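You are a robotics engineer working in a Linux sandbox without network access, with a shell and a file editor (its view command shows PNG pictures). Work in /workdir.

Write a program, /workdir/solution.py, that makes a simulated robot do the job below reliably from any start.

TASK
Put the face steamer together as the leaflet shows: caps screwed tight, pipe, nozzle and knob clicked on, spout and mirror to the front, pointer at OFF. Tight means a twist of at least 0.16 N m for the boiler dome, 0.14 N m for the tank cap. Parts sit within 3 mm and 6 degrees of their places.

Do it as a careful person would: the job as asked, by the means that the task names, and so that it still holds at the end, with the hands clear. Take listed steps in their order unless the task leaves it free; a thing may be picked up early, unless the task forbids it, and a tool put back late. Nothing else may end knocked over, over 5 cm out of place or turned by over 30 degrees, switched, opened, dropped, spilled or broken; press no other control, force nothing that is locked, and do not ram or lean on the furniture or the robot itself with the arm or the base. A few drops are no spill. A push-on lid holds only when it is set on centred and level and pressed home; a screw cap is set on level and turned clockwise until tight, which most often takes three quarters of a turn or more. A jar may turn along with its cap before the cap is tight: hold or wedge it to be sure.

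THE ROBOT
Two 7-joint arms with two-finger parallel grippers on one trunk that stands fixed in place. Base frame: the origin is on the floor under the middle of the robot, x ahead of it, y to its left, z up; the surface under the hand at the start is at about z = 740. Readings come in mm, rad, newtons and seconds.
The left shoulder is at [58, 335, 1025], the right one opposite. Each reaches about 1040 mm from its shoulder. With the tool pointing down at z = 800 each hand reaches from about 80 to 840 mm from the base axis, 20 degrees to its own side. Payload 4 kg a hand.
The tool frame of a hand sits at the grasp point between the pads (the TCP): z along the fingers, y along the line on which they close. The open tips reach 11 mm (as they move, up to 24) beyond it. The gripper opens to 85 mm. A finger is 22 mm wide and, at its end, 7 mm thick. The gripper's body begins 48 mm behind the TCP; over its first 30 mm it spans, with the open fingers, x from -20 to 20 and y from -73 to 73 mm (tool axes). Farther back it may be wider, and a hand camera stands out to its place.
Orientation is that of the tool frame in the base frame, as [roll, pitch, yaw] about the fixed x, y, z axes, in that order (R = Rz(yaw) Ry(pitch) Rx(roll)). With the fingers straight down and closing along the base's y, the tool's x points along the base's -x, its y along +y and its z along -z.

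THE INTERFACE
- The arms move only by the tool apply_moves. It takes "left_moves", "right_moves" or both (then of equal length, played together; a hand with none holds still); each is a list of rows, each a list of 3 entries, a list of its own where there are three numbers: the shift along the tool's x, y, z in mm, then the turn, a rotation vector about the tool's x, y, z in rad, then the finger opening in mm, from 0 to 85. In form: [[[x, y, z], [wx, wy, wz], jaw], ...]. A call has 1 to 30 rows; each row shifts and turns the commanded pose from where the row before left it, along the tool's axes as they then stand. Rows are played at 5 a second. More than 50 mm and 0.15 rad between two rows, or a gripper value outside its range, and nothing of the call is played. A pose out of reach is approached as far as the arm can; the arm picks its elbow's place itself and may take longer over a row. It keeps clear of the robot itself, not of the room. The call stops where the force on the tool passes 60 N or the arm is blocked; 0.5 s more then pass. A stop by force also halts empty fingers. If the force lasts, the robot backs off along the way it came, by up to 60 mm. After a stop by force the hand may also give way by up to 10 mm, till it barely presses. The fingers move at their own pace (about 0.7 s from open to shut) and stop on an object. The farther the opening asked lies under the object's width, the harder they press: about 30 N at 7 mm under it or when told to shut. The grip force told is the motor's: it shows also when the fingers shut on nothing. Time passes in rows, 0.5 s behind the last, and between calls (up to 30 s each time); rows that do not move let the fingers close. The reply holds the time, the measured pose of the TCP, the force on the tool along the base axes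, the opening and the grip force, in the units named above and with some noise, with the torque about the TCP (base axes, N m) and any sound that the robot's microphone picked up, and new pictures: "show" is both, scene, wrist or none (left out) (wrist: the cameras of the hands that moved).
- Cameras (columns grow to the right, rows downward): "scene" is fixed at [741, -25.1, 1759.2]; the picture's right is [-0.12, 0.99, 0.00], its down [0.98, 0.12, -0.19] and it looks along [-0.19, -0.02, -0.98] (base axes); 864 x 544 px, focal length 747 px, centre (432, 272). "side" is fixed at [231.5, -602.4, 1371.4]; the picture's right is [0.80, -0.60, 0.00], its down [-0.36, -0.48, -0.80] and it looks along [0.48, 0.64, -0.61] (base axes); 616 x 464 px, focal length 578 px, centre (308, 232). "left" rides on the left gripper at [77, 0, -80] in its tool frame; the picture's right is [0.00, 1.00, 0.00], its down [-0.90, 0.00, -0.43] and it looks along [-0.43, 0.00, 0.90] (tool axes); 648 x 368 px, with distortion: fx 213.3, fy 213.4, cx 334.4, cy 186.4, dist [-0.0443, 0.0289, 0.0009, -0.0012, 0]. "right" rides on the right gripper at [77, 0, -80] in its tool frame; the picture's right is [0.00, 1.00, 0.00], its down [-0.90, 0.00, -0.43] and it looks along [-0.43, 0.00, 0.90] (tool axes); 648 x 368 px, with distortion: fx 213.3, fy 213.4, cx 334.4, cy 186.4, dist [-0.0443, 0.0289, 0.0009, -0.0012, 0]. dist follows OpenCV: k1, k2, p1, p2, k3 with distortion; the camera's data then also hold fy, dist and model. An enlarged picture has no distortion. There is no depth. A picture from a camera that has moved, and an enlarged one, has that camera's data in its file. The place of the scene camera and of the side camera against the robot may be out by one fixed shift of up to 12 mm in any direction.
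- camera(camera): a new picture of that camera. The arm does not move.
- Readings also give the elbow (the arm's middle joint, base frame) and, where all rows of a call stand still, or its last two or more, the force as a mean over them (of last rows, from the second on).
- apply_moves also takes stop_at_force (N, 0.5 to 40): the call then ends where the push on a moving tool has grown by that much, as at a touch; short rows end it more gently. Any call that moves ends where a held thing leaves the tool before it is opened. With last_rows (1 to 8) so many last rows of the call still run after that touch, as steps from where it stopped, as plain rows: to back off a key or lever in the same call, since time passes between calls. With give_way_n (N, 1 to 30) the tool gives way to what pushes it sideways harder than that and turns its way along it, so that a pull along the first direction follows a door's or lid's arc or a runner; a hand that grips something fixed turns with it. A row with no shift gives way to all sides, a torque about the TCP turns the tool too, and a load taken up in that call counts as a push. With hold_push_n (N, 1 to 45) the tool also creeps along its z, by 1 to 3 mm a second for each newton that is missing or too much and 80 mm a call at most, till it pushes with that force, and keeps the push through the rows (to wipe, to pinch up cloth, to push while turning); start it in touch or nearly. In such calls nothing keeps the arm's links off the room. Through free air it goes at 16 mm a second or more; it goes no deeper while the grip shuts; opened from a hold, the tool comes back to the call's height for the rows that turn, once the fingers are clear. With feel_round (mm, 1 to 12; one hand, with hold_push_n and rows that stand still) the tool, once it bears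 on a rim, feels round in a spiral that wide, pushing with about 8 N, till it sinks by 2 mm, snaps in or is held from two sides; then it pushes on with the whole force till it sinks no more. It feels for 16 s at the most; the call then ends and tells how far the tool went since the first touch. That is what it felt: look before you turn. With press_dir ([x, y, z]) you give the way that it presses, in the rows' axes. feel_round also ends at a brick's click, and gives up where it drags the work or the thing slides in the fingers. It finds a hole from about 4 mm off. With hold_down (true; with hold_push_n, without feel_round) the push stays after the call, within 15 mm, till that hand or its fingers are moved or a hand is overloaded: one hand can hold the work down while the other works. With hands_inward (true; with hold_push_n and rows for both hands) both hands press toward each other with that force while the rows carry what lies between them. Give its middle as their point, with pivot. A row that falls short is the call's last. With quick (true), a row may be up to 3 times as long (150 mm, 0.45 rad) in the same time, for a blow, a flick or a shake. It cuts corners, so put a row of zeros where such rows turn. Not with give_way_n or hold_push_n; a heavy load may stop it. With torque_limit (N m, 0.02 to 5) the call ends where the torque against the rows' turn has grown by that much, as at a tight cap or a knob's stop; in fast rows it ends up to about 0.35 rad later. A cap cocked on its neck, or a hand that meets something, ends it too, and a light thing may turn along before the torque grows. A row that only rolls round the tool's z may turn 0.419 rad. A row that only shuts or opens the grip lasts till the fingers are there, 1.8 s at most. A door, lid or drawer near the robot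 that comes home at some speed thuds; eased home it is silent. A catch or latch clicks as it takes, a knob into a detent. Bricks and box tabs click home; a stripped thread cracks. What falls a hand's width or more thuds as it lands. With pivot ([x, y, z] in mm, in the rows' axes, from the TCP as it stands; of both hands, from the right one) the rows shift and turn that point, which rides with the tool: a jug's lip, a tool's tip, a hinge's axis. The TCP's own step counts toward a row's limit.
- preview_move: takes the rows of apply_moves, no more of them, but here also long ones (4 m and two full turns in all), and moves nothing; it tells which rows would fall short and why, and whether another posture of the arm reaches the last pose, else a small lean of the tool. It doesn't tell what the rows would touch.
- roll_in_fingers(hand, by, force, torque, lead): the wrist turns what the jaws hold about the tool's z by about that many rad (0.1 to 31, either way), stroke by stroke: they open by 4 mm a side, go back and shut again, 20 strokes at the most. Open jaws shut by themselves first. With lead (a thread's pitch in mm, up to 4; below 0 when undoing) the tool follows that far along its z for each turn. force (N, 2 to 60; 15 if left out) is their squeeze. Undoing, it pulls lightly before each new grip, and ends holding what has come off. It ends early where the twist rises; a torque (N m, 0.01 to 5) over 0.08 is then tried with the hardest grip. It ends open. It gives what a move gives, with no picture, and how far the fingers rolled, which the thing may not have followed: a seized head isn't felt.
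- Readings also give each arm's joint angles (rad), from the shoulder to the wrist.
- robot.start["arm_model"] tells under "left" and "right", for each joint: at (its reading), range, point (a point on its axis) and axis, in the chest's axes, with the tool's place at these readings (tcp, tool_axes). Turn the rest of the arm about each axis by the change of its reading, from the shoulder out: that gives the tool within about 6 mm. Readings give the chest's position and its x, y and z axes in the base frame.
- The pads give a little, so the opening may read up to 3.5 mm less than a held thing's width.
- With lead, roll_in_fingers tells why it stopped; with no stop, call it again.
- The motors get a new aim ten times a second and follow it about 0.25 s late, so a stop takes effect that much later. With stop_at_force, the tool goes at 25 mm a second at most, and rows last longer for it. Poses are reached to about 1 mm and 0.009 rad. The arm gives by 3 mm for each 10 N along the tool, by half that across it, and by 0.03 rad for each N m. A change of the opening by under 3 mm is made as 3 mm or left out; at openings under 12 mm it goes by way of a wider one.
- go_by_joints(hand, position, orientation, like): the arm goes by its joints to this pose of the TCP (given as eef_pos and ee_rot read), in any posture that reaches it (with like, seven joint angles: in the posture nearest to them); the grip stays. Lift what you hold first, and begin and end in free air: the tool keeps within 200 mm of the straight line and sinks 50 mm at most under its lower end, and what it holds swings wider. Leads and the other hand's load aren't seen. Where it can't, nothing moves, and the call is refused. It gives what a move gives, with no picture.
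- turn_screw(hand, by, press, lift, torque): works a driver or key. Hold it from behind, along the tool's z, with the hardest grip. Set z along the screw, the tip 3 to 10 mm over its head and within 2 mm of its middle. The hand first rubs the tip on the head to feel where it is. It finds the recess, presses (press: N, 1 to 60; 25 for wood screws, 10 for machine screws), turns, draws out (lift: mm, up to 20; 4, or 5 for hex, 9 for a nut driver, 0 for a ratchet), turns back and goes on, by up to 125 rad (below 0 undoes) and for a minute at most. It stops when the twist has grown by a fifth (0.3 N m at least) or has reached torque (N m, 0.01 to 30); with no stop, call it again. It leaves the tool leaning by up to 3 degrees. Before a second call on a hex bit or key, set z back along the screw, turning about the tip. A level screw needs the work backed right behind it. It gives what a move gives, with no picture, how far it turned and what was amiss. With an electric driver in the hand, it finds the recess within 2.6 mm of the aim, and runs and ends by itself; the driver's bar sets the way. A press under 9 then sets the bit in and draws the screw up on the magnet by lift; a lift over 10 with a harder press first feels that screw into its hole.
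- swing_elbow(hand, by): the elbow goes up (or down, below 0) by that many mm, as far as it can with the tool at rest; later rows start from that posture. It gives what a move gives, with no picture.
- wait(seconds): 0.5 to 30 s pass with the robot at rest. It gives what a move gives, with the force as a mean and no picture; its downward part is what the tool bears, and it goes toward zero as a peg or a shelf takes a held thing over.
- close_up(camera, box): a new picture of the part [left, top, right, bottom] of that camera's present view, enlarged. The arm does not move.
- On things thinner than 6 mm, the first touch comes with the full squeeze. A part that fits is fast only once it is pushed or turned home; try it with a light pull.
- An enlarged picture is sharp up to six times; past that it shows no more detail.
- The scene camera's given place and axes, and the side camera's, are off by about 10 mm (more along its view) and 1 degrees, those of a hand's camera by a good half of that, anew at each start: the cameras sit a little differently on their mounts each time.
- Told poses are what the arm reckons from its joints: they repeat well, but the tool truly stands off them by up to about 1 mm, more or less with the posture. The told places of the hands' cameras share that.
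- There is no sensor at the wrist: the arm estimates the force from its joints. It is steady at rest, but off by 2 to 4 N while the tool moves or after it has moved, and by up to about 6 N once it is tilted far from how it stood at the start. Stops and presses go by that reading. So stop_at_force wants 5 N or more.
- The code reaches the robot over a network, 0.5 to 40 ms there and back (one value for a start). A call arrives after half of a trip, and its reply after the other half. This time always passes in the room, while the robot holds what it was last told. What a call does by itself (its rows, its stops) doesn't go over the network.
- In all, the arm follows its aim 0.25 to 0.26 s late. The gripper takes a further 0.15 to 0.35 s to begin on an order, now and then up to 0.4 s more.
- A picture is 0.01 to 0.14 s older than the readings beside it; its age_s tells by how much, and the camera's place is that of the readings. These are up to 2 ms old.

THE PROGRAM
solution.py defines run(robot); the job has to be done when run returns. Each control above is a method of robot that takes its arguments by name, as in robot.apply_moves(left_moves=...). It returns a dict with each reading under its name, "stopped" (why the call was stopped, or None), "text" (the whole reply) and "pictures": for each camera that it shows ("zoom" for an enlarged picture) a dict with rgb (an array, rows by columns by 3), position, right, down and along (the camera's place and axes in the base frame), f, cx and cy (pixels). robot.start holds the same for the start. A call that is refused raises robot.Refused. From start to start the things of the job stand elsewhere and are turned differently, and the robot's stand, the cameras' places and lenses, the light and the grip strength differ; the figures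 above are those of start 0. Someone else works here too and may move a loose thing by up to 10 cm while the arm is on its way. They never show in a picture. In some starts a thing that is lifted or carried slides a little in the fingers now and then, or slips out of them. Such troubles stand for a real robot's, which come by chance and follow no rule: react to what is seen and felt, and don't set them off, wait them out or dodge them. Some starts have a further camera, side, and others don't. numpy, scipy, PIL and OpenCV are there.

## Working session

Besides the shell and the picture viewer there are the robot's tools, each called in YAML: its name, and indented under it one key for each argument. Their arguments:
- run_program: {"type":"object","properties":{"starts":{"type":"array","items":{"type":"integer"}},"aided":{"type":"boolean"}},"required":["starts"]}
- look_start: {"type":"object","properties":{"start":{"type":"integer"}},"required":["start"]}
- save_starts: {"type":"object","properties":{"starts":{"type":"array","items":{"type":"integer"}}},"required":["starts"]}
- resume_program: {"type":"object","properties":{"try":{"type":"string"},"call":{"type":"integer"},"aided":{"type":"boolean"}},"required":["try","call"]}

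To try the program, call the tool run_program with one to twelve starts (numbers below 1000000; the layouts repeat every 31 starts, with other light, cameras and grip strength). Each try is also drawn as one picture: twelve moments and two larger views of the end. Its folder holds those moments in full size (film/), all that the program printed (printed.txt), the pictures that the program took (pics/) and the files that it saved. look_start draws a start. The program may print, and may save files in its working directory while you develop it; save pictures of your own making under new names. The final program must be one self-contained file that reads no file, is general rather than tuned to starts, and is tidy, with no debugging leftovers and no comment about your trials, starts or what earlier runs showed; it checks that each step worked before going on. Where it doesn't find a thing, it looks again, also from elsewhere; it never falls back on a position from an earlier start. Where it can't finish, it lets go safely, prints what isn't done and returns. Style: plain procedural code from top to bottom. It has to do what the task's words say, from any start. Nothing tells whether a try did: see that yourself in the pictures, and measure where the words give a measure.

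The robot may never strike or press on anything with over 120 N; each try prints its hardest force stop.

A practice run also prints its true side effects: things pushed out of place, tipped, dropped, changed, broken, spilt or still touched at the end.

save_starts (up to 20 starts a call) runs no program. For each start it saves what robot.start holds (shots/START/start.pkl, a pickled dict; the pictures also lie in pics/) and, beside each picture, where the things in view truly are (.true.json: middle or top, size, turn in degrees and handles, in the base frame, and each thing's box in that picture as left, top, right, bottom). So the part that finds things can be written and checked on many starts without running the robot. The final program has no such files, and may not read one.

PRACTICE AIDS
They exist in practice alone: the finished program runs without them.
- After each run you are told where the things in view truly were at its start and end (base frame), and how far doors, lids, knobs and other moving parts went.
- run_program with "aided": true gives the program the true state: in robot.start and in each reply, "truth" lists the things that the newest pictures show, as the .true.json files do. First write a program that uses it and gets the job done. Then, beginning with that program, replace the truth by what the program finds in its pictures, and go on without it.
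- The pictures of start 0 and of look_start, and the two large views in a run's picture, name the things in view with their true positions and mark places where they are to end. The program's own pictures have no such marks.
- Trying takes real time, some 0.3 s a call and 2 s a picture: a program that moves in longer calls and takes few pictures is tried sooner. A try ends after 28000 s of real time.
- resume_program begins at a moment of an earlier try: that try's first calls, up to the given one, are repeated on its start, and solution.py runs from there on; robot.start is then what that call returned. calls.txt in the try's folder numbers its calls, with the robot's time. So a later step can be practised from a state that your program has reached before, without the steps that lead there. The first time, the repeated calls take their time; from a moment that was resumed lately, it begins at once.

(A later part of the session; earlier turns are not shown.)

```bash
cd /workdir && cat src/d_vision.py src/e_arms.py
```

```text
# --------------------------------------------------------------------------------- pictures

def make_view(picture, mount=np.eye(4), white=None):
    """Prepare a picture for fitting.

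    mount corrects the camera's told pose and white its colour cast; if that is not known yet,
    the brightest things in the picture are taken to be white.
    """
    u, _, vt = np.linalg.svd(np.c_[picture['right'], picture['down'], picture['along']])
    told = shift(*picture['position'])
    told[:3, :3] = u @ vt
    light = cv2.GaussianBlur((picture['rgb'].astype(np.float32) / 255) ** 2.2, (0, 0), 0.9)
    level = (cv2.GaussianBlur(light.mean(axis=2), (0, 0), 5)[..., None] + 0.004) ** 0.7
    gx, gy = (cv2.Sobel(light, -1, dx, 1 - dx, scale=0.125) / level for dx in (1, 0))
    tensor = np.dstack([(gx * gx).sum(2), (gx * gy).sum(2), (gy * gy).sum(2)])
    energy = tensor[..., 0] + tensor[..., 2]
    floor = max(0.018 ** 2, 6 * np.median(energy))
    lines = np.dstack([tensor[..., 0] - tensor[..., 2], 2 * tensor[..., 1]]) / (energy + floor)[..., None]
    if white is None:
        white = np.median(light[light[..., 1] >= np.percentile(light[..., 1], 93)], axis=0)
    red, green, blue = np.log(light * (white[1] / white) + 0.01).transpose(2, 0, 1)
    brightness = (red + green + blue) / 3
    hues = np.dstack([red - green, blue - green, brightness - np.median(brightness)])
    return Record(told=told, pose=told @ mount, f=picture['f'], hues=hues, white=white, tensor=tensor, floor=floor,
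                  centre=np.array([picture['cx'], picture['cy']]) - 0.5, lines=lines.astype(np.float32),
                  size=np.array(light.shape[1::-1]), margin=-4, blurred={}, blockers=[])


def project(view, pose, points):
    """Pixels of points given in the frame(s) pose."""
    seen = place(inverse(view.pose) @ pose, points)
    return seen[..., :2] / np.maximum(seen[..., 2:], 1) * view.f + view.centre


def sample(image, pixels):
    flat = pixels.reshape(-1, pixels.shape[-2], 2).astype(np.float32)
    values = cv2.remap(image, flat, None, cv2.INTER_LINEAR, borderMode=cv2.BORDER_CONSTANT)
    return values.reshape(pixels.shape[:-1] + (-1,))


def in_sight(view, shape, pose, points, others):
    """Which of a thing's points lie in the picture and are not hidden."""
    seen = (abs(project(view, pose, points) - view.size / 2) < view.size / 2 + view.margin).all(axis=1)
    for blocker, frame in [(shape, pose)] + view.blockers + list(others):
        back = inverse(frame)
        seen[seen] = ~hidden(place(back @ pose, points[seen]), (back @ view.pose)[:3, 3], blocker)
    return seen


def unobstructed(view):
    """The view as if it had no border and nothing stood in front."""
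    return Record(**{**vars(view), 'margin': np.inf, 'blockers': []})


def thinned(indices, most):
    return indices if len(indices) <= most else np.random.default_rng(0).choice(indices, most, replace=False)


def outline(view, shape, pose, others=(), most=900):
    """Samples of the creases and contours of a thing that the view shows."""
    to_eye = (inverse(pose) @ view.pose)[:3, 3] - shape['points']
    one, other = (np.einsum('ij,ij->i', shape[side], to_eye) for side in ('one', 'other'))
    crease = 1 - np.einsum('ij,ij->i', shape['one'], shape['other'])
    contour = one * other <= 0
    chosen = thinned(np.flatnonzero((contour | (crease > 0.2)) & ((one > 0) | (other > 0))), most)
    chosen = chosen[in_sight(view, shape, pose, shape['points'][chosen], others)]
    points = shape['points'][chosen]
    run = project(view, pose, points + 0.1 * shape['tangents'][chosen]) - project(view, pose, points)
    weights = norm(run, axis=1) * 10 * shape['lengths'][chosen] * np.where(contour, 1, 0.6 * crease)[chosen]
    return Record(points=points, normals=unit(run[:, ::-1] * [1, -1]), weights=weights)


def edge_scores(view, edges, poses, blur):
    """For each pose, the share of the outline that lies on picture edges of its direction."""
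    if len(edges.points) < 5:
        return np.zeros(poses.shape[:-2])
    if blur not in view.blurred:
        view.blurred[blur] = cv2.GaussianBlur(view.lines, (0, 0), blur) * max(1, blur / 2)
    nx, ny = edges.normals.T
    seen = sample(view.blurred[blur], project(view, poses, edges.points))
    match = np.clip(seen[..., 0] * (nx * nx - ny * ny) + seen[..., 1] * 2 * nx * ny, -0.3, 1)
    return match @ edges.weights / edges.weights.sum()


def colour_scores(view, shape, pose, poses, others=(), most=400):
    """For each of the poses near pose, the share of the surface that has its colour."""
    facing = np.einsum('ij,ij->i', shape['spot_normals'], unit((inverse(pose) @ view.pose)[:3, 3] - shape['spots']))
    chosen = thinned(np.flatnonzero(facing > 0.15), most)
    chosen = chosen[in_sight(view, shape, pose, shape['spots'][chosen], others)]
    if len(chosen) < 5:
        return np.zeros(poses.shape[:-2])
    hues, scores = sample(view.hues, project(view, poses, shape['spots'][chosen])), 1
    for colour in np.unique(shape['spot_colours'][chosen]):
        weights = facing[chosen] * (shape['spot_colours'][chosen] == colour) / facing[chosen].sum()
        match = np.exp(-0.5 * (((hues - COLOURS[colour][:3]) / COLOURS[colour][3:]) ** 2).sum(axis=-1))
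        scores = scores * (match @ weights / weights.sum() + 0.01) ** weights.sum()
    return scores


def match_edges(view, edges, pose, reach):
    """The picture edge next to each outline sample, within reach pixels, and its strength."""
    pixels = project(view, pose, edges.points)
    offsets = np.arange(-reach - 1, reach + 1.01, 0.5)
    tensor = sample(view.tensor, pixels[:, None] + offsets[:, None] * edges.normals[:, None])
    nx, ny = edges.normals.T[..., None]
    across = tensor[..., 0] * nx * nx + 2 * tensor[..., 1] * nx * ny + tensor[..., 2] * ny * ny
    power = np.maximum(across - 3 * (tensor[..., 0] + tensor[..., 2] - across), 0)
    before, here, after = np.sqrt(across[:, :-4]), np.sqrt(across[:, 2:-2]), np.sqrt(across[:, 4:])
    peak = (across[:, 2:-2] >= across[:, 1:-3]) & (across[:, 2:-2] >= across[:, 3:-1])
    strength = peak * power[:, 2:-2] / (power[:, 2:-2] + view.floor)
    pick = np.arange(len(pixels)), (strength * np.exp(-(offsets[2:-2] / reach) ** 2)).argmax(axis=1)
    bend = np.minimum(before[pick] - 2 * here[pick] + after[pick], -1e-9)
    offset = offsets[2:-2][pick[1]] + np.clip(0.5 * (before[pick] - after[pick]) / bend, -0.7, 0.7)
    return pixels + offset[:, None] * edges.normals, strength[pick]


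def refine(views, shape, pose_of, step, spread, others):
    """Move a thing by Gauss-Newton steps until its outline lies on the pictures' edges."""
    probes = np.vstack([np.zeros(6), 0.01 * np.eye(6)])
    for reach in (6, 4, 3, 2, 2, 2):
        if reach in (6, 3):
            outlines = [outline(view, shape, pose_of(step), others) for view in views]
        poses = pose_of(step + probes)
        hessian, gradient, matched, total = np.diag(spread ** -2.0), -step / spread ** 2, 0, 0
        for view, edges in zip(views, outlines):
            if len(edges.points) < 5:
                continue
            found, strength = match_edges(view, edges, poses[0], reach)
            errors = ((found - project(view, poses, edges.points)) * edges.normals).sum(axis=2)
            slopes = (errors[0] - errors[1:]) / 0.01
            weights = edges.weights * strength / (1 + (errors[0] / (0.35 * reach)) ** 2)
            hessian = hessian + slopes * weights @ slopes.T / 15
            gradient = gradient + slopes * weights @ errors[0] / 15
            matched, total = matched + weights.sum(), total + edges.weights.sum()
        step = step + np.linalg.solve(hessian, gradient)
    return step, matched / max(total, 200)


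def fit(views, shape, pose, spread, frame=None, others=(), tries=5):
    """The pose that best explains the views, and the share of the outline it explains.

    spread tells how far the thing may be off pose, as a step in the axes of frame.
    """
    frame = pose if frame is None else frame
    spread, rest = np.maximum(spread, 1e-3), inverse(frame) @ pose

    def pose_of(step):
        return frame @ nudge(step) @ rest

    starts = [np.zeros(6)]
    if tries:
        steps = np.random.default_rng(0).uniform(-2.2, 2.2, (3000, 6)) * spread
        poses, marks = pose_of(steps), shape['points'][thinned(np.arange(len(shape['points'])), 12)]
        scores = sum(edge_scores(view, outline(view, shape, pose, others, 220 // len(views)), poses, 3) for view in views)
        pixels = np.hstack([project(view, poses, marks) for view in views])
        for _ in range(tries):
            best = scores.argmax()
            starts.append(steps[best])
            scores[np.abs(pixels - pixels[best]).max(axis=(1, 2)) < 7] = -np.inf
    results = [refine(views, shape, pose_of, step, spread, others) for step in starts]
    step, quality = max(results, key=lambda r: r[1] - 0.004 * ((r[0] / spread) ** 2).sum())
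    return pose_of(step), quality


def read_pointer(view, pose):
    """The teal knob turned about its axis to where the view shows its white pointer."""
    poses, stripe = pose @ turns(range(0, 360, 2)), np.array([*product(range(3, 13), (-1, 0, 1), [17.85])])
    return poses[sample(view.hues, project(view, poses, stripe))[..., 0].mean(axis=1).argmax()]


def search(view, shape, rests, middle, reach, ground, slack, count=4):
    """Look for a thing that rests in one of the given attitudes on the ground around middle.

    slack tells by how much its height, tilt and yaw may differ from those of the attitudes.
    Returns (score, pose) of the best few fits, best first.
    """
    size = np.ptp(shape['points'], axis=0)[:2].max()
    distance = norm(view.pose[:3, 3] - [*middle, TABLE])
    pitch = max(size / 12, 3)
    cells = int(0.2 * distance / pitch)
    tiles = int(np.ceil(reach / pitch / (2 * cells + 1) - 0.5))
    blur = int(np.clip(0.6 * pitch * view.f / distance, 2, 12))
    offsets = np.mgrid[-cells:cells + 1, -cells:cells + 1].reshape(2, -1).T * pitch
    whole, trials = unobstructed(view), []
    for corner in np.mgrid[-tiles:tiles + 1, -tiles:tiles + 1].reshape(2, -1).T * (2 * cells + 1) * pitch:
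        spots = middle + (corner + offsets)[norm(corner + offsets, axis=1) <= reach]
        spots = np.c_[spots, ground(spots)]
        spots = spots[(abs(project(view, np.eye(4), spots) - view.size / 2) < view.size / 2 + 20).all(axis=1)]
        for rest in rests if len(spots) else ():
            pose, poses = shift(*spots.mean(axis=0)) @ rest, nudge(np.c_[spots, 0 * spots]) @ rest
            colours = colour_scores(whole, shape, pose, poses, most=60)
            likely = np.argsort(-colours)[:400]
            scores = colours[likely] * edge_scores(view, outline(whole, shape, pose, most=110), poses[likely], blur)
            trials += [(scores[k], spots[likely[k]], poses[likely[k]]) for k in np.argsort(-scores)[:20]]
    found = []
    while trials and len(found) < count:
        _, spot, pose = max(trials, key=lambda trial: trial[0])
        trials = [trial for trial in trials
                  if norm(trial[1] - spot) > size / 2 or (trial[2] * pose)[:3, :3].sum() < 2.5]
        spread = [0.7 * pitch, 0.7 * pitch, slack[0], slack[1], slack[1], slack[2]]
        pose, quality = fit([view], shape, pose, spread, shift(*middle_of(shape, pose)), tries=2)
        found.append((quality * colour_scores(view, shape, pose, pose), pose))
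    return sorted(found, key=lambda entry: -entry[0])

# --------------------------------------------------------------------------------- the arms

DOWN = np.diag([-1.0, 1, -1, 1])
job = Record()


def call(control, **arguments):
    reply = getattr(job.robot, control)(**arguments)
    job.readings.update(reply)
    for line in reply['text'].splitlines():
        if line.startswith('heard'):
            job.snapped = (job.snapped or 'snap' in line or 'click' in line) and 'pop' not in line
    debug_reply(control, reply)  #D
    return reply


def tool_pose(arm):
    return shift(*job.readings[arm.name + '_eef_pos']) @ turn('xyz', np.degrees(job.readings[arm.name + '_ee_rot']))


def grip_width(arm):
    return job.readings[arm.name + '_grip_width']


def make_arm(name, side):
    start = job.robot.start
    model, picture = start['arm_model'][name], start['pictures'][name]
    shoulder, elbow, wrist = np.array(model['point'])[[1, 3, 5]]
    arm = Record(name=name, side=side, opening=85, held=None, grasp=None, width=0, parked=False, failed=[],
                 mount=np.eye(4), white=None, shoulder=start['chest position'] + shoulder @ start['chest axes'],
                 upper=norm(elbow - shoulder), fore=norm(wrist - elbow), hand=norm(model['tcp'] - wrist))
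    arm.aim, arm.lens = tool_pose(arm), make_view(picture)
    arm.eye = inverse(tool_pose(arm)) @ arm.lens.told
    return arm


def to_wrist(arm, tools):
    return tools[..., :3, 3] - arm.hand * tools[..., :3, 2] - arm.shoulder


def spare_reach(arm, tools):
    """By how much the arm could stretch farther than these poses ask."""
    return arm.upper + arm.fore - norm(to_wrist(arm, tools), axis=-1)


def forearm(arm, tools):
    """The direction of the forearm, with the elbow up."""
    line = to_wrist(arm, tools)
    far, line = norm(line, axis=-1, keepdims=True), unit(line)
    cosine = np.clip((far ** 2 + arm.fore ** 2 - arm.upper ** 2) / (2 * far * arm.fore), -1, 1)
    return cosine * line - np.sqrt(1 - cosine ** 2) * unit([0, 0, 1] - line * line[..., 2:])


def wrist_bend(arm, tools):
    return np.degrees(np.arccos(np.clip((forearm(arm, tools) * tools[..., :3, 2]).sum(axis=-1), -1, 1)))


def winding(arm, tools):
    """How far the last joint is from the end of its range that it works near."""
    along, across = tools[..., :3, 2], tools[..., :3, 1]
    hinge = np.cross(forearm(arm, tools), along)
    angle = np.arctan2((np.cross(across, hinge) * along).sum(-1), (across * hinge).sum(-1))
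    return (arm.side * np.degrees(angle) + 70) % 360 - 70


def tip_reach(opening):
    """How far the fingertips stand beyond the tool's origin."""
    return np.sqrt(57.15 ** 2 - (opening / 2 - 4.9) ** 2) - 32


def hand_points(opening):
    """Points on the outside of the fingers, the gripper's body and the camera."""
    points = []
    for back in (0, 8, 16, 24, 32, 40, 50, 60, 70, 85):
        outer = min(opening / 2 + np.interp(back, [0, 8, 30, 85], [7, 12, 12, 57]), 60 + 0.15 * opening)
        half = np.interp(back, [0, 8, 35, 50], [9, 11, 11, 20])
        points += [(x, side * y, tip_reach(opening) - back) for x in (-half, 0, half) for side in (-1, 1)
                   for y in np.linspace(opening / 2 + 1, outer, 2 + (back > 35))]
    points += [(45 * np.cos(a), 45 * np.sin(a), z) for a in np.arange(0, 6.2, 0.35) for z in (-80, -120)]
    points += [(50 * np.cos(a), 50 * np.sin(a), z) for a in np.arange(0, 6.2, 0.52) for z in (-165, -215, -265, -315)]
    points += [(x, y, z) for x, z in ((58, -82), (72, -74), (86, -68), (100, -66), (110, -85)) for y in range(-27, 28, 9)]
    return np.array(points)


def finger_shape(opening):
    """A rough shape of the fingers, for telling what they hide from the camera."""
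    end = tip_reach(opening)
    return joined(*[block('black', size, shift(0, side * (opening / 2 + y), z), spacing=30) for side in (-1, 1)
                    for size, y, z in (((23, 8, 40), 4.3, end - 39.5), ((26, 20, 52), 12, end - 60),
                                       ((40, 45, 30), 25, -70))])


def between(arm, start, goal, pitch, degrees):
    """Evenly spaced poses from start to goal that do not wind the last joint past its end."""
    def split(tool):
        yaw = np.degrees(np.arctan2(-tool[0, 1], tool[1, 1]))
        return yaw, turn('z', -yaw) @ shift(*-tool[:3, 3]) @ tool

    (yaw, tilt), (last_yaw, last_tilt) = split(start), split(goal)
    unwound = arm.side * (winding(arm, goal) - winding(arm, start))
    swing, lean = unwound + wrap(last_yaw - yaw - unwound), step_of(last_tilt @ inverse(tilt))
    way = goal[:3, 3] - start[:3, 3]
    count = int(max(norm(way) / pitch, (abs(swing) + norm(lean)) / degrees)) + 1
    return np.array([shift(*start[:3, 3] + s * way) @ turn('z', yaw + s * swing) @ nudge(s * lean) @ tilt
                     for s in np.linspace(0, 1, count + 1)])


def play(arm, poses, in_touch=False, **options):
    """Take the tool through the poses, one to a row. Tells if it was stopped on the way.

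    A tool in touch stands off its aim, so its rows start from that aim and not from the readings.
    """
    steps = [step_of(inverse(a) @ b) for a, b in zip([arm.aim if in_touch else tool_pose(arm), *poses], poses)]
    rows = [[step[:3].tolist(), np.radians(step[3:]).tolist(), float(arm.opening)] for step in steps]
    for first in range(0, len(rows), 30):
        if call('apply_moves', **{arm.name + '_moves': rows[first:first + 30]}, **options)['stopped']:
            arm.aim = tool_pose(arm)
            return True
    arm.aim = poses[-1]
    return False


def move(arm, goal, pitch=20, still=2, in_touch=False, **options):
    """A straight move, followed by rows in which the arm comes to rest. Tells if it was stopped."""
    poses = between(arm, arm.aim if in_touch else tool_pose(arm), goal, pitch, 6)[1:]
    return play(arm, [*poses] + [goal] * still, in_touch, **options)


def set_opening(arm, opening):
    arm.opening = np.clip(opening, 0, 85)
    play(arm, [arm.aim], in_touch=True)


# ------------------------------------------------------------------------ keeping clear

MAP_CORNER, MAP_SIZE = np.array([100, -750]), np.array([900, 1500])


def fitted_poses():
    return {name: job.housing @ seat for name, seat in job.fitted.items()}


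def things(without=None):
    """Shape and pose of all that is known to stand on the table."""
    parts = [(SHAPES[name], pose) for name, pose in {**job.loose, **fitted_poses()}.items() if name != without]
    return [(HOUSING, job.housing)] + [(TRAY, tray) for tray in job.trays] + parts


def height_maps(without, margins):
    """The height of the things on the table, grown sideways by each of the margins."""
    faces = np.concatenate([place(pose, shape['faces'][shape['normals'] @ pose[2, :3] > 0.05])
                            for shape, pose in things(without)])
    heights, tops = np.full(MAP_SIZE, TABLE, np.float32), faces[:, :, 2].max(axis=1)
    corners = np.round(faces[:, :, 1::-1] - MAP_CORNER[::-1]).astype(np.int32)
    for k in np.argsort(tops):
        cv2.fillConvexPoly(heights, corners[k], float(tops[k]))
    return {margin: cv2.dilate(heights, cv2.getStructuringElement(cv2.MORPH_ELLIPSE, (2 * margin + 1,) * 2))
            for margin in margins}


def dips(heights, points):
    """How deep the points dip into a height map."""
    cells = np.clip(np.round(points[..., :2] - MAP_CORNER).astype(int), 0, MAP_SIZE - 1)
    return heights[cells[..., 0], cells[..., 1]] - points[..., 2]


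def lift_needed(arm, tools):
    """By how much each of the tool poses must be raised for the hand and its load to keep well clear."""
    body = hand_points(arm.opening)
    if arm.held:
        load = place(inverse(arm.grasp), SHAPES[arm.held]['points'][::7])
        body = np.vstack([body, load, load + [0, 0, 18]])
    return np.maximum(dips(height_maps(arm.held, [13])[13], place(tools, body)).max(axis=-1) + 12, 0)


def table_top(spots):
    return np.full(len(spots), float(TABLE))


def ground(spots):
    """The height of the table, of a tray's floor or of the housing's deck at each of the spots."""
    heights = table_top(spots)
    for pose, half, top in [(tray, (118, 143), TRAY_FLOOR) for tray in job.trays] + [(job.housing, (105, 75), DECK)]:
        heights[(abs((spots[:, :2] - pose[:2, 3]) @ pose[:2, :2]) < half).all(axis=1)] = TABLE + top
    return heights


def route(arm, goal):
    """Tool poses up from where it is, over all that is in the way, and down to the goal."""
    start, routes = tool_pose(arm), []
    for bow in (0, 30, -30, 70, 130, 200):
        path = between(arm, start, goal, 9, 2.5)
        inward = unit(arm.shoulder[:2] - path[:, :2, 3])
        path[:, :2, 3] += inward * bow * np.sin(np.linspace(0, np.pi, len(path)))[:, None]
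        needed = path[:, 2, 3] + lift_needed(arm, path)
        needed = np.minimum(np.maximum.accumulate(needed), np.maximum.accumulate(needed[::-1])[::-1])
        run = np.r_[0, np.cumsum(norm(np.diff(path[:, :2, 3], axis=0), axis=1))]
        path[:, 2, 3] = (needed - 0.8 * abs(run[:, None] - run)).max(axis=1)
        short = max(0, 4 - spare_reach(arm, path).min())
        routes.append((50 * short + abs(bow) + path[:, 2, 3].max() / 2, path))
        if not short:
            break
    path = min(routes, key=lambda entry: entry[0])[1]
    corners = [start, path[0], *path[:-1:3], path[-1], path[-1], goal]
    return [pose for a, b in zip(corners, corners[1:]) for pose in between(arm, a, b, 42, 8)[1:]] + [goal] * 2


def travel(arm, goal):
    """Go to the goal by a free route, with the other arm out of the way. Tells if it arrived."""
    for other in job.arms:
        if other is not arm:
            park(other)
    arm.parked = False
    stopped = play(arm, route(arm, goal))
    miss = step_of(inverse(goal) @ tool_pose(arm))
    debug_miss(arm, miss)  #D
    return not stopped and norm(miss[:3]) < 5 and norm(miss[3:]) < 2.5


def over(tool, opening, height, way=np.array([0, 0, 1])):
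    """The tool raised that way, if need be, until its lowest point is at that height."""
    return shift(*way / way[2] * max(0, height - place(tool, hand_points(opening))[:, 2].min())) @ tool


def parking_pose(arm):
    return shift(350, arm.side * 380, TABLE + 260) @ turn('z', arm.side * 50) @ DOWN


def park(arm):
    for _ in range(3):
        if not arm.parked:
            arm.opening = arm.opening if arm.held else 85
            arm.parked = not play(arm, route(arm, parking_pose(arm)))


def unwind(arm):
    """Bring the arm to its parking pose in the posture that the planning counts on."""
    pose = parking_pose(arm)
    for lift in (0, 60):
        try:
            call('go_by_joints', hand=arm.name, position=(pose[:3, 3] + [0, 0, lift]).tolist(),
                 orientation=Rotation.from_matrix(pose[:3, :3]).as_euler('xyz').tolist(),
                 like=[-0.3, 0.1, -0.3, 1.9, 0.1, 1.1, 2.3])
            break
        except job.robot.Refused:
            continue
    set_opening(arm, 85)
    arm.parked = True
```

```bash
cd /workdir && cat src/f_looking.py src/z_debug.py; cat dev/part.sh dev/build.py dev/x_mirror.py
```

```text
# ---------------------------------------------------------------------------------- looking

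class Unfinished(Exception):
    """The job cannot be carried on."""


def around(pose, radius, height=0):
    """The corners of an upright box round a pose."""
    return pose[:3, 3] + np.array([(x, y, z) for x in (-radius, radius) for y in (-radius, radius) for z in (0, height)])


def round_part(name, pose, margin):
    """Points that take in a part and a margin round it."""
    return place(pose, SHAPES[name]['points'][::5])[:, None] + around(np.eye(4), margin)


def upright(pose):
    return shift(*pose[:3, 3]) @ turn('z', yaw_of(pose))


def on_table(pose):
    return shift(z=TABLE - pose[2, 3]) @ upright(pose)


def nearest_arm(pose):
    return min(job.arms, key=lambda arm: gap(pose, shift(*arm.shoulder)))


def look(arm, points):
    """An enlarged picture from the hand's camera that takes in the points."""
    tool, lens = tool_pose(arm), arm.lens
    lens.pose = tool @ arm.eye @ arm.mount
    pixels = np.clip(project(lens, np.eye(4), points.reshape(-1, 3)), 0, lens.size)
    half = np.maximum(np.ptp(pixels, axis=0) / 2 + 6, 40)
    half = np.minimum(np.maximum(half, half[::-1] * [1, 0.55]), lens.size / 2)
    middle = np.clip((pixels.min(axis=0) + pixels.max(axis=0)) / 2, half, lens.size - half)
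    box = np.r_[middle - half, middle + half].astype(int).tolist()
    picture = call('close_up', camera=arm.name, box=box)['pictures']['zoom']
    view = make_view(picture, arm.mount, arm.white)
    view.blockers = [(finger_shape(grip_width(arm)), tool)]
    debug_view(arm, view, picture)  #D
    return view


def look_at_scene(white=None):
    """A picture of the whole table, with the arms out of the way."""
    for arm in job.arms:
        park(arm)
    return make_view(call('camera', camera='scene')['pictures']['scene'], white=white)


def aim_camera(arm, target, distance, swing, lean=0):
    """Aim the hand's camera down at the target from that distance, or from as near as the arm gets."""
    outward = unit(np.r_[target[:2, 3] - arm.shoulder[:2], 0])
    yaw = np.degrees(np.arctan2(outward[1], outward[0])) + arm.side * swing
    tool = turn('z', yaw) @ turn('y', -lean) @ DOWN
    tool = shift(*target[:3, 3] - place(tool @ arm.eye, np.array([[0, 0.12, 1]]) * distance)[0]) @ tool
    tool = over(tool, 85, TABLE + 170)
    while spare_reach(arm, tool) < 25 and gap(tool, shift(*arm.shoulder)) > 300:
        tool = shift(*-5 * outward) @ tool
    if not arm.held and arm.opening < 85:
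        set_opening(arm, 85)
    travel(arm, shift(z=lift_needed(arm, tool)) @ tool)


# ------------------------------------------------------------------------ finding the housing

def find_housing_and_trays():
    """A first, rough idea of where they stand. Returns the housing's pose as the scene camera has it."""
    middle = np.array([600, 0])
    for _ in range(3):
        job.scene = look_at_scene()
        score, housing = search(job.scene, HOUSING, turns(range(0, 360, 20)), middle, 500, table_top, (8, 0.8, 7), 6)[0]
        found = [housing]
        for tray_score, tray in search(job.scene, TRAY, turns(range(0, 180, 15)), middle, 600, table_top, (8, 0.8, 7), 8):
            if tray_score > 0.08 and all(gap(tray, other) > 200 for other in found):
                found.append(tray)
        debug('scene', score, len(found))  #D
        if score > 0.25 and len(found) >= 3:
            job.housing, *job.trays = [on_table(pose) for pose in found[:3]]
            return housing
        for arm in job.arms:
            move(arm, shift(-40, 40 * arm.side) @ tool_pose(arm))
    raise Unfinished('the housing and its two trays were not found')


def steamer_shape():
    """The housing together with the fitted parts that show well and sit exactly."""
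    return joined(HOUSING, *[moved(SHAPES[name], seat) for name, seat in job.fitted.items()
                             if name not in ('ring', 'cucumber', 'mirror')])


def search_housing(view, slack, least):
    """The housing's pose if the view shows it with the least score near where it was seen last, else None."""
    for reach, yaws, enough in ((50, (-3, 3), 0.22), (150, range(-66, 67, 12), least)):
        found = search(view, steamer_shape(), turns(yaw_of(job.housing) + np.array(yaws)), job.housing[:2, 3], reach,
                       table_top, (slack, slack / 10, 7), 3)
        debug('  search housing', reach, found[0][0] if found else None)  #D
        if found and found[0][0] > enough:
            return found[0][1]


def solve_mount(arm, views, housings):
    """Fit the camera's mount and the housing's pose to the sightings. Tells if they agree."""
    housing = housings[-1]
    seen = [inverse(view.pose) @ pose for view, pose in zip(views, housings)]

    def residuals(x):
        errors = [step_of(inverse(housing @ nudge(x[6:])) @ view.told @ nudge(x[:6]) @ pose)
                  for view, pose in zip(views, seen)]
        found = housing @ nudge(x[6:])
        return np.r_[(errors / np.array([0.5, 0.5, 0.5, 0.15, 0.15, 0.1])).ravel(),
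                     x[:6] / [6, 6, 6, 0.7, 0.7, 0.7], (found[2, 3] - TABLE) / 0.7, found[:2, 2] / 0.001]

    for _ in range(2):
        x = least_squares(residuals, np.zeros(12), loss='soft_l1', f_scale=2).x
        arm.mount, job.housing = nudge(x[:6]), upright(housing @ nudge(x[6:]))
        for k, view in enumerate(views):
            view.pose = view.told @ arm.mount
            seen[k] = inverse(view.pose) @ fit([view], HOUSING, job.housing, [1.5, 1.5, 1.5, 0.5, 0.5, 0.5])[0]
    debug('mount', step_of(arm.mount), 'housing', step_of(job.housing), 'residual', abs(residuals(x)).max())  #D
    return abs(residuals(x)).max() < 5


def calibrate(arm):
    """Work out how the camera really sits on the hand, and its colour cast, from four views of the housing."""
    stations = [(300, 15, 0), (240, 15, 20), (230, 95, 0), (230, 165, 0), (260, 60, 12), (260, 140, 0)]
    views, housings = [], []
    for distance, swing, lean in stations * 3:
        aim_camera(arm, job.housing @ shift(z=DECK), distance, swing, lean)
        for radius in (125, 260):
            view = look(arm, around(job.housing @ shift(z=DECK), radius, 40))
            housing = search_housing(view, 7, 0.22)
            if housing is not None:
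                views.append(view)
                housings.append(housing)
                job.housing = on_table(housing)
                break
        if len(views) == 4:
            if solve_mount(arm, views, housings):
                arm.white = np.median([view.white / view.white[1] for view in views], axis=0)
                return
            views, housings, arm.mount, job.housing = [], [], np.eye(4), on_table(housing)
    raise Unfinished(f'the {arm.name} camera does not find the housing')


def refit_housing(view, others):
    """Correct the housing's pose by a close view of it. Tells if it still stands there."""
    shape, deck = steamer_shape(), job.housing @ shift(z=DECK)
    pose, quality = fit([view], shape, job.housing, [0.8, 0.8, 0.5, 0.05, 0.05, 0.2], deck, others, tries=2)
    if quality < 0.4:
        pushed, pushed_quality = fit([view], shape, job.housing, [5, 5, 0.3, 0.05, 0.05, 2], deck, others, tries=8)
        debug('  housing pushed? %.2f %.2f' % (quality, pushed_quality), step_of(inverse(job.housing) @ pushed))  #D
        if pushed_quality > quality + 0.08:
            pose, quality = pushed, pushed_quality
    debug_fit(view, 'housing', shape, pose, others, quality)  #D
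    debug('  housing %.2f' % quality, step_of(inverse(job.housing) @ pose))  #D
    if quality > 0.25:
        job.housing = upright(pose)
    return quality > 0.25


def find_housing(arm):
    """Look for the housing from higher up, when it is not where it stood."""
    for swing in (15, 80, 140):
        aim_camera(arm, job.housing @ shift(z=DECK), 380, swing)
        housing = search_housing(look(arm, around(job.housing, 230, 100)), 0.5, 0.07)
        if housing is not None:
            before, job.housing = job.housing, upright(housing)
            if refit_housing(look(arm, around(job.housing, 110, 100)), ()):
                return True
            job.housing = before
    return False


# -------------------------------------------------------------------- finding standing parts

def share_in_sight(view, shape, pose, others):
    """How much of a thing's outline is neither hidden nor out of the picture."""
    whole = outline(unobstructed(view), shape, pose, most=300)
    return outline(view, shape, pose, others, 300).weights.sum() / max(whole.weights.sum(), 1)


def refit(view, name, pose, spread=(2, 2, 0.5, 0.1, 0.1, 4)):
    """Fit a resting part near a pose. Returns its pose and how well it looks like the part."""
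    shape, others, fallen = SHAPES[name], things(name), tilt_of(pose) > 6
    spread = np.array(spread) * [1, 1, 1, 1, 1, PARTS[name].symmetry > 0 or fallen]
    if name == 'mirror' or fallen:
        spread[3:5] = np.maximum(spread[3:5], 1)
    pivot = middle_of(shape, pose) if fallen else pose[:3, 3]
    pose, quality = fit([view], shape, pose, spread, shift(*pivot), others, tries=3)
    if name == 'knob' and not fallen:
        pose, quality = fit([view], shape, read_pointer(view, pose), spread / 2, others=others, tries=0)
    debug_fit(view, name, shape, pose, others, quality)  #D
    return pose, quality * colour_scores(view, shape, pose, pose, others) * (1.25 if fallen else 1)


def confirm(arm, view, name, pose):
    """Refit a part, in an enlarged picture if the view leaves a doubt."""
    found, score = refit(view, name, pose)
    if score < 1.2 * PARTS[name].likeness:
        debug('  doubt', name, score)  #D
        found, score = refit(look(arm, round_part(name, pose, 25)), name, pose)
    return found, score


def trace(name, pose):
    """Remember where a part has been, as a place to look for it."""
    spot = middle_of(SHAPES[name], pose)
    job.traces[name] = [spot] + [earlier for earlier in job.traces.get(name, []) if norm((earlier - spot)[:2]) > 15][:2]


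def note(name, pose):
    job.loose[name] = pose
    trace(name, pose)


def check_parts(arm, view, middle, reach):
    """Correct the poses of the loose parts that should show in the view, and note those that are gone.

    A part that has been missed twice during one step is taken to be hard to see from here.
    """
    for name, pose in list(job.loose.items()):
        if norm(pose[:2, 3] - middle) < reach and share_in_sight(view, SHAPES[name], pose, things(name)) > 0.7:
            pose, score = confirm(arm, view, name, pose)
            if score > PARTS[name].likeness:
                note(name, pose)
            elif job.alarms.count(name) < 2:
                debug('missing', name, score, truth_error(name, pose))  #D
                job.alarms.append(name)
                job.missing.append(name)
                del job.loose[name]


def has_room(name, pose):
    """Whether the part can be at pose beside the other parts."""
    def radius(name):
        return np.ptp(SHAPES[name]['points'], axis=0).min() / 2

    def apart(other, at):
        offset = middle_of(SHAPES[name], pose) - middle_of(SHAPES[other], at)
        return norm(offset[:2] if max(tilt_of(pose), tilt_of(at)) < 6 and other in job.loose else offset)

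    return all(apart(other, at) > 0.8 * (radius(name) + radius(other))
               for other, at in {**job.loose, **fitted_poses()}.items() if other != name)


def spot_parts(arm, view, names, middle, reach):
    """Look for those of the parts that have not been seen yet, standing as they were laid out."""
    found = []
    for name in names:
        if name not in job.traces:
            part, shape = PARTS[name], SHAPES[name]
            rests = shift(z=part.stands) @ turns([0] if part.round else range(0, part.symmetry, 20))
            for score, pose in search(view, shape, rests, middle, reach, ground, (0.5, 0.05, 0 if part.round else 7)):
                if score > 0.05 and name == 'knob':
                    pose, score = refit(view, name, pose)
                if score > 0.6 * part.likeness and share_in_sight(view, shape, pose, ()) > 0.5:
                    found.append((score, name, pose))
    for _, name, pose in sorted(found, key=lambda entry: -entry[0]):
        if name not in job.loose and has_room(name, pose):
            pose, score = confirm(arm, view, name, pose)
            debug('found' if score > PARTS[name].likeness else 'not', name, _, score, pose[:3, 3], yaw_of(pose), truth_error(name, pose))  #D
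            if score > PARTS[name].likeness:
                note(name, pose)


def survey(number, swing=10, lean=3):
    """Look down on a tray and note where it and the parts round it stand."""
    tray = job.trays[number]
    arm, middle = nearest_arm(tray), tray[:2, 3]
    aim_camera(arm, tray, 370, swing, lean)
    view = look(arm, around(tray, 185, 40))
    found = search(view, TRAY, turns(yaw_of(tray) + np.array([-3, 3])), middle, 110, table_top, (0.5, 0.05, 7), 2)
    if found and found[0][0] > 0.1:
        job.trays[number] = found[0][1]
    spot_parts(arm, view, PARTS, middle, 175)
    if 'mirror' not in job.traces:
        spot_parts(arm, look(arm, around(tray, 185, 160)), ['mirror'], middle, 175)


# ------------------------------------------------------------------------- finding lost parts

def attitudes(name, tilts, headings=18):
    """Poses in which the part, at these tilts, just touches level ground with its middle over the origin."""
    part, shape, rests = PARTS[name], SHAPES[name], []
    for tilt in tilts:
        count = max(1, round(headings * np.sin(np.radians(tilt))))
        rolls = [0] if part.round else range(0, part.symmetry, 20 if count == 1 else 45 if tilt < 50 else 90)
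        for heading, roll in product(np.arange(count) * 360 / count, rolls):
            pose = turn('z', heading) @ turn('x', tilt) @ turn('z', roll) @ shift(*-middle_of(shape))
            rests.append(shift(z=-place(pose, shape['points'])[:, 2].min()) @ pose)
    return rests


def pin_down(views, name, middle, reach):
    """The pose, in any attitude round middle, in which the part looks most like the views, and its score."""
    part, shape, others = PARTS[name], SHAPES[name], things(name)

    def settle(pose):
        for spread in ([2.5, 2.5, 4, 4, 4, 4], [1, 1, 1.5, 2, 2, 2]):
            if name == 'knob':
                pose = read_pointer(max(views, key=lambda view: (inverse(pose) @ view.pose)[2, 3]), pose)
            pose, _ = fit(views, shape, pose, spread, shift(*middle_of(shape, pose)), others, tries=3)
        scores, weights = [], []
        for view in views:
            near, quality = fit([view], shape, pose, [0.6] * 6, shift(*middle_of(shape, pose)), others, tries=0)
            scores.append(quality * colour_scores(view, shape, near, near, others))
            weights.append(outline(view, shape, near, others, 300).weights.sum() + 1)
        return np.average(scores, weights=weights) * has_room(name, pose) * (0.7 if tilt_of(pose) > 120 else 1), pose

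    def flipped(pose, axis):
        return pose @ shift(*middle_of(shape)) @ turn(axis, 180) @ shift(*-middle_of(shape))

    rests = attitudes(name, (0, 20, 40, 60, 75, 90, 110, 130, 155, 180))
    guesses = [entry for view in views for entry in search(view, shape, rests, middle, reach, ground, (4, 6, 6), 4)]
    found = [settle(pose) for score, pose in guesses if score > 0.03]
    if found:
        best = max(found, key=lambda entry: entry[0])[1]
        found += [settle(flipped(best, axis)) for axis in ('x' if part.round else 'xyz')]
    debug('  pin down', name, ' '.join('%.2f/%.0f' % (s, tilt_of(p)) for s, p in found))  #D
    score, pose = max(found, key=lambda entry: entry[0], default=(0, np.eye(4)))
    return flipped(pose, 'x') if part.reversible and tilt_of(pose) > 90 else pose, score


def inspect(name, spot, swings):
    """Look closely at a spot from three sides. Returns the part's likeliest pose there, and its score."""
    spot = shift(*spot[:2], ground(spot[None])[0])
    arm, length, views = nearest_arm(spot), length_of(SHAPES[name]), []
    reach = max(30, 0.45 * length)
    for swing in swings:
        aim_camera(arm, shift(z=20) @ spot, max(210, 2 * length), swing)
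        views.append(look(arm, around(spot, reach + max(25, 0.4 * length), length)))
        views[-1].log['about'] = name, spot  #D
    pose, score = pin_down(views, name, spot[:2, 3], reach)
    debug('inspect', name, spot[:3, 3], 'score', score, pose[:3, 3], truth_error(name, pose))  #D
    for view in views: debug_fit(view, name, SHAPES[name], pose, things(name), score)  #D
    return pose, score


def uncovered(poses, border):
    """A mask of the scene picture that is zero on and round the parts at these poses."""
    mask = np.ones(job.scene.size[::-1], np.float32)
    for name, pose in poses.items():
        hull = cv2.convexHull(np.round(project(job.scene, pose, SHAPES[name]['points'])).astype(np.int32))
        cv2.fillConvexPoly(mask, hull, 0)
        cv2.polylines(mask, [hull], True, 0, border)
    return mask


def paint_out_parts():
    """Turn the first scene picture into one of the bare table and trays."""
    bare, hues = uncovered(job.loose, 13), job.scene.hues
    filling = cv2.GaussianBlur(hues * bare[..., None], (0, 0), 12) / (cv2.GaussianBlur(bare, (0, 0), 12)[..., None] + 1e-9)
    job.scene.hues = np.where(bare[..., None], hues, filling)


def strange_spots(name):
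    """Spots where something unaccounted for shows the part's main colours, likeliest first."""
    now = look_at_scene(job.scene.white)

    def match(colour):
        return np.exp(-0.5 * (((now.hues - COLOURS[colour][:3]) / COLOURS[colour][3:]) ** 2).sum(axis=-1))

    colours, counts = np.unique(SHAPES[name]['spot_colours'], return_counts=True)
    alike = np.max([match(colour) for colour in colours[(counts > 0.15 * counts.sum()) & (colours != 'shiny')]], axis=0)
    change = np.clip(norm((now.hues - job.scene.hues) * [1, 1, 0.5], axis=2) / 0.2 - 0.7, 0.05, 1)
    heat = change * (0.1 + alike / (alike + 2 * match('blue') + 0.1)) * uncovered({**job.loose, **fitted_poses()}, 5)
    spots = np.mgrid[200:960:4, -700:700:4].reshape(2, -1).T
    spots = np.c_[spots, ground(spots) + 20]
    pixels = project(job.scene, np.eye(4), spots).reshape(190, -1, 2)
    scores, found = sample(cv2.GaussianBlur(heat.astype(np.float32), (0, 0), 7), pixels).ravel(), []
    distance = np.min([norm((spots - spot)[:, :2], axis=1) for spot in job.traces.get(name, [job.housing[:3, 3]])], axis=0)
    scores = scores / (1 + (distance / 170) ** 2)
    while len(found) < 5:
        debug('  spot', spots[scores.argmax()], scores.max())  #D
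        found.append(spots[scores.argmax()])
        scores[norm(spots - found[-1], axis=1) < 45] = -1
    debug_heat(name, heat)  #D
    return found


def likely_spots(name, first, thorough):
    """Yield the spots at which to look for a part."""
    yield from first
    traces, strange = job.traces.get(name, []), strange_spots(name)
    yield from strange[:2] + traces + strange[2:]
    if thorough and traces:
        yield from traces[0] + 58 * turns(range(0, 360, 60))[:, :3, 0]


def hunt(name, first=(), thorough=False):
    """Find a part that has been moved or has fallen, and note its pose. Tells if it was found."""
    likeness, visited, pose, score = PARTS[name].likeness, [], None, 0
    for spot in likely_spots(name, first, thorough):
        if all(norm((spot - earlier)[:2]) > 15 for earlier in visited):
            visited.append(spot)
            sighting = inspect(name, spot, (40, 130, 200) if thorough else (10, 90, 170))
            pose, score = max((pose, score), sighting, key=lambda entry: entry[1])
        if score > (1.6 if len(visited) < 3 else 1.25) * likeness:
            break
    if score > (0.6 if thorough else 0.8) * likeness:
        note(name, pose)
    return name in job.loose


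def find_parts(wanted):
    """Make sure of the wanted part's place, and look for any other that has gone from its own."""
    for (swing, lean), number in product(((70, 0), (30, 20)), range(len(job.trays))):
        if wanted not in job.traces:
            survey(number, swing, lean)
    while job.missing:
        hunt(job.missing.pop())
    if not (wanted in job.loose or hunt(wanted) or hunt(wanted, thorough=True)):
        raise Unfinished(f'the {wanted} was not found')

import pickle, time, traceback
np.set_printoptions(precision=2, suppress=True, linewidth=200)
def debug_heat(name, heat): cv2.imwrite('heat_%d_%s.png' % (DBG.calls, name), (heat * 255).astype(np.uint8))
def debug_plan(plan):
    t = plan.source @ plan.grasp; e = (plan.stage if plan.stage is not None else seat_of(plan)); p = e @ plan.grasp
    debug('plan', plan.name, plan.arm.name, 'cost %.1f w %.1f' % (plan.cost, plan.width), 'lean', plan.lean, 'tilt %.0f->%.0f' % (tilt_of(plan.source), tilt_of(e)),
          'tool %.0f/%.0f->%.0f/%.0f' % (np.degrees(np.arcsin(t[2, 0])), np.degrees(np.arcsin(t[2, 1])), np.degrees(np.arcsin(p[2, 0])), np.degrees(np.arcsin(p[2, 1]))),
          'wind %.0f->%.0f bend %.0f->%.0f' % (winding(plan.arm, t), winding(plan.arm, p), wrist_bend(plan.arm, t), wrist_bend(plan.arm, p)), 'staged' * (plan.stage is not None))
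def debug_screw(plan):
    return ''
    call('camera', camera='scene'); t = DBG.truth.get(plan.name, {})
    return 'yaw %s %s housing %s %s' % (t.get('yaw'), t.get('centre'), DBG.truth['housing']['yaw'], DBG.truth['housing']['centre'])
DBG = Record(out=open('dbg.txt', 'w'), calls=0, views=[], truth={}, states={}, t0=time.time(), cpu=time.process_time(), joints=[], scene=None)
OLD = dict(cucumber='chunk', nozzle='head', filter='cartridge', battery='pack')
def debug(*a):
    a = ['%.2f' % x if isinstance(x, (float, np.floating)) else x for x in a]
    _print('[%d %.0f]' % (DBG.calls, job.readings['time']), *a, file=DBG.out, flush=True)
_print = print
def print(*a):
    debug(*a); t = ' '.join(map(str, a))
    if 'in place' not in t: _print(t[-600:])
def debug_reply(control, reply):
    DBG.calls += 1
    if job.readings['time'] > 2600: raise RuntimeError('time cap')
    if control == 'apply_moves':
        for a in job.arms: DBG.joints.append((a.name, tool_pose(a), reply[a.name + '_joint angles'], reply[a.name + '_elbow']))
    if control == 'camera' and DBG.scene is None and 'scene' in reply['pictures']: p = reply['pictures']['scene']; DBG.scene = {**p, 'rgb': cv2.imencode('.jpg', p['rgb'], [cv2.IMWRITE_JPEG_QUALITY, 95])[1]}
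    for t in reply.get('truth', []): DBG.truth[t['name'].split()[-1]] = t
    extra = [l.split('; the commanded')[0] for l in reply['text'].split('\n') if any(k in l for k in ('heard', 'stopped', 'reach', 'short'))]
    if extra: debug('   !', ' | '.join(extra)[:260])
def debug_miss(arm, miss):
    if norm(miss[:3]) > 1 or norm(miss[3:]) > .5: debug('   miss', miss, job.readings[arm.name + '_joint angles'])
def debug_view(arm, view, picture):
    view.log = dict(call=DBG.calls, pic={k: v for k, v in picture.items() if k != 'rgb'}, png=cv2.imencode('.png', picture['rgb'])[1], mount=arm.mount, white=arm.white, hand=arm.name, tool=tool_pose(arm), w=grip_width(arm), fits=[], truth=dict(DBG.truth),
                    housing=job.housing, loose=dict(job.loose), fitted=dict(job.fitted), trays=list(job.trays), held=arm.held, grasp=arm.grasp)
    DBG.views.append(view.log)
def debug_fit(view, name, shape, pose, others, quality):
    e = outline(view, shape, pose, others)
    if len(e.points) < 5: return
    f, s = match_edges(view, e, pose, 2); px = project(view, pose, e.points)
    view.log['fits'].append((name, pose, quality, px.astype(np.float32), (s > .4) & (norm(f - px, axis=1) < 1)))
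def truth_error(name, pose):
    t = DBG.truth.get(OLD.get(name, name))
    if not t: return ''
    p = SHAPES[name]['points']; c = place(pose, ((p.min(0) + p.max(0)) / 2)[None])[0]
    return 'true-est %s tilt %s/%.0f yaw %.0f' % ((t['centre'] - c).round(1), t.get('tilt'), tilt_of(pose), wrap(t['yaw'] - yaw_of(pose)) if PARTS[name].symmetry else 0)
def debug_state(name):
    debug('=====', name, 'real %.0f cpu %.0f' % (time.time() - DBG.t0, time.process_time() - DBG.cpu))
    DBG.states[name] = pickle.dumps(dict(calls=DBG.calls, job={k: v for k, v in vars(job).items() if k not in ('robot', 'readings', 'arms', 'scene')}, arms=[{k: v for k, v in vars(a).items() if k != 'lens'} for a in job.arms]))
def debug_resume():
    if RESUME is None: return False
    s, pic, pose = pickle.loads(RESUME); s = pickle.loads(s); DBG.calls = s['calls']; vars(job).update(s['job'])
    job.scene = make_view({**pic, 'rgb': cv2.imdecode(pic['rgb'], 1)}); job.scene.pose = pose
    for a, b in zip(job.arms, s['arms']): vars(a).update(b); a.aim = tool_pose(a)
    return True
def debug_end():
    debug('end', 'real %.0f cpu %.0f' % (time.time() - DBG.t0, time.process_time() - DBG.cpu))
    pickle.dump(dict(views=DBG.views, states=DBG.states, joints=DBG.joints, scene=(DBG.scene, getattr(getattr(job, 'scene', None), 'pose', None))), open('log.pkl', 'wb'))
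_run = run
def run(robot):
    if RESUME is not None and 'pictures' not in robot.start or not all(h in robot.start.get('pictures', {}) for h in ('left', 'right')):
        robot.start['pictures'] = {h: robot.camera(camera=h)['pictures'][h] for h in ('left', 'right')}
    if 'arm_model' not in robot.start: robot.start['arm_model'] = ARM_MODEL
    try: _run(robot)
    except Exception:
        print(traceback.format_exc()); debug_end()
#!/bin/bash
# part.sh run part [maxlines] [pattern to drop]
awk -v p="===== $2 " 'index($0,p){f=1;print;next} /=====/{f=0} f' runs/$1/dbg.txt | grep -v "${4:-spot \|miss \|  held \|  housing \|pin down\|  aim \|force on the tool}" | cut -c1-165 | head -${3:-30}
import sys,glob,re,pickle
# build.py [final] | [debug [run_dir part]]
extra=''
if '-x' in sys.argv: i=sys.argv.index('-x'); extra=open(sys.argv[i+1]).read(); del sys.argv[i:i+2]
parts=sorted(glob.glob('/workdir/src/[a-y]_*.py')); s=''.join(open(p).read() for p in parts)
if sys.argv[1:2]==['final']:
    s=''.join(l for l in s.splitlines(True) if not l.rstrip().endswith('#D'))
else:
    res=None
    if len(sys.argv)>2:
        L=pickle.load(open(sys.argv[2]+'/log.pkl','rb')); res=L['states'][sys.argv[3]]; print('resume at call',pickle.loads(res)['calls']); res=pickle.dumps((res,*L['scene']))
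    am=pickle.load(open('/workdir/shots/0/start.pkl','rb'))['arm_model']
    s+='\nRESUME=%r\nARM_MODEL=%r\n'%(res,am)+open('/workdir/src/z_debug.py').read()+extra
open('/workdir/solution.py','w').write(s); compile(s,'s','exec'); print(len(s.splitlines()),'lines')

# ---- test harness: each part is let slip once, 0.8-3 s after lift-off; a failure skips what depends on it
import random
X = Record(rng=random.Random(round(time.time() * 1000) % 100000), left={}, timer=None, res=[], only=None, rate=0.4, rates=dict(tank=1, mirror=0, cup=0.7, dome=0.7, ring=0.7))
_call, _assemble, _grip = call, assemble, grip
def grip(plan, pose):
    ok = _grip(plan, pose)
    X.timer = X.rng.uniform(0.8, 3) if ok and X.left.get(plan.name) else None
    return ok
def call(control, **kw):
    arm = next((a for a in job.arms if a.held), None) if control == 'apply_moves' else None
    rows = arm and kw.get(arm.name + '_moves')
    if rows and X.timer is not None:
        k = max(int(X.timer / 0.2), 0)
        if k < len(rows):
            X.timer = None; X.left[arm.held] -= 1
            rows = rows[:k + 3]
            for r in rows[max(k - 2, 0):]: r[2] = float(min(arm.width + 8, 85))
            _call(control, **{arm.name + '_moves': rows})
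            debug('   ! DROPPED', arm.held, held_pose(arm)[:3, 3])
            reply = dict(_call(control, **{arm.name + '_moves': [[[0, 0, 0], [0, 0, 0], float(arm.opening)]]}))
            reply['stopped'] = 'left the tool'
            return reply
        X.timer -= 0.2 * len(rows) + 0.5
    return _call(control, **kw)
NEEDS = dict(ring=['cup'], basket=['cup'], cucumber=['basket'], filter=['tank'], cap=['tank'], pipe=['dome'], nozzle=['pipe'])
def assemble(name):
    if X.only and name not in X.only or any(n not in job.fitted for n in NEEDS.get(name, [])): return
    X.left[name] = int(X.rng.random() < X.rates.get(name, X.rate)); t = job.readings['time']; dropped = X.left[name]
    try: _assemble(name); X.res.append('%s%s %.0f' % (name, '*' * dropped, job.readings['time'] - t))
    except Unfinished as e:
        X.res.append('%s FAIL' % name); debug('FAILED', e)
        for a in job.arms:
            if a.held: set_opening(a, 85); a.held = None
_debug_end = debug_end
def debug_end():
    _print(', '.join(X.res)); _debug_end()
_call2 = call
def call(control, **kw):
    if job.readings['time'] > X.cap: raise RuntimeError('time cap')
    return _call2(control, **kw)
X.cap = 2200

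X.rate=0; X.rates=dict(mirror=1)
```

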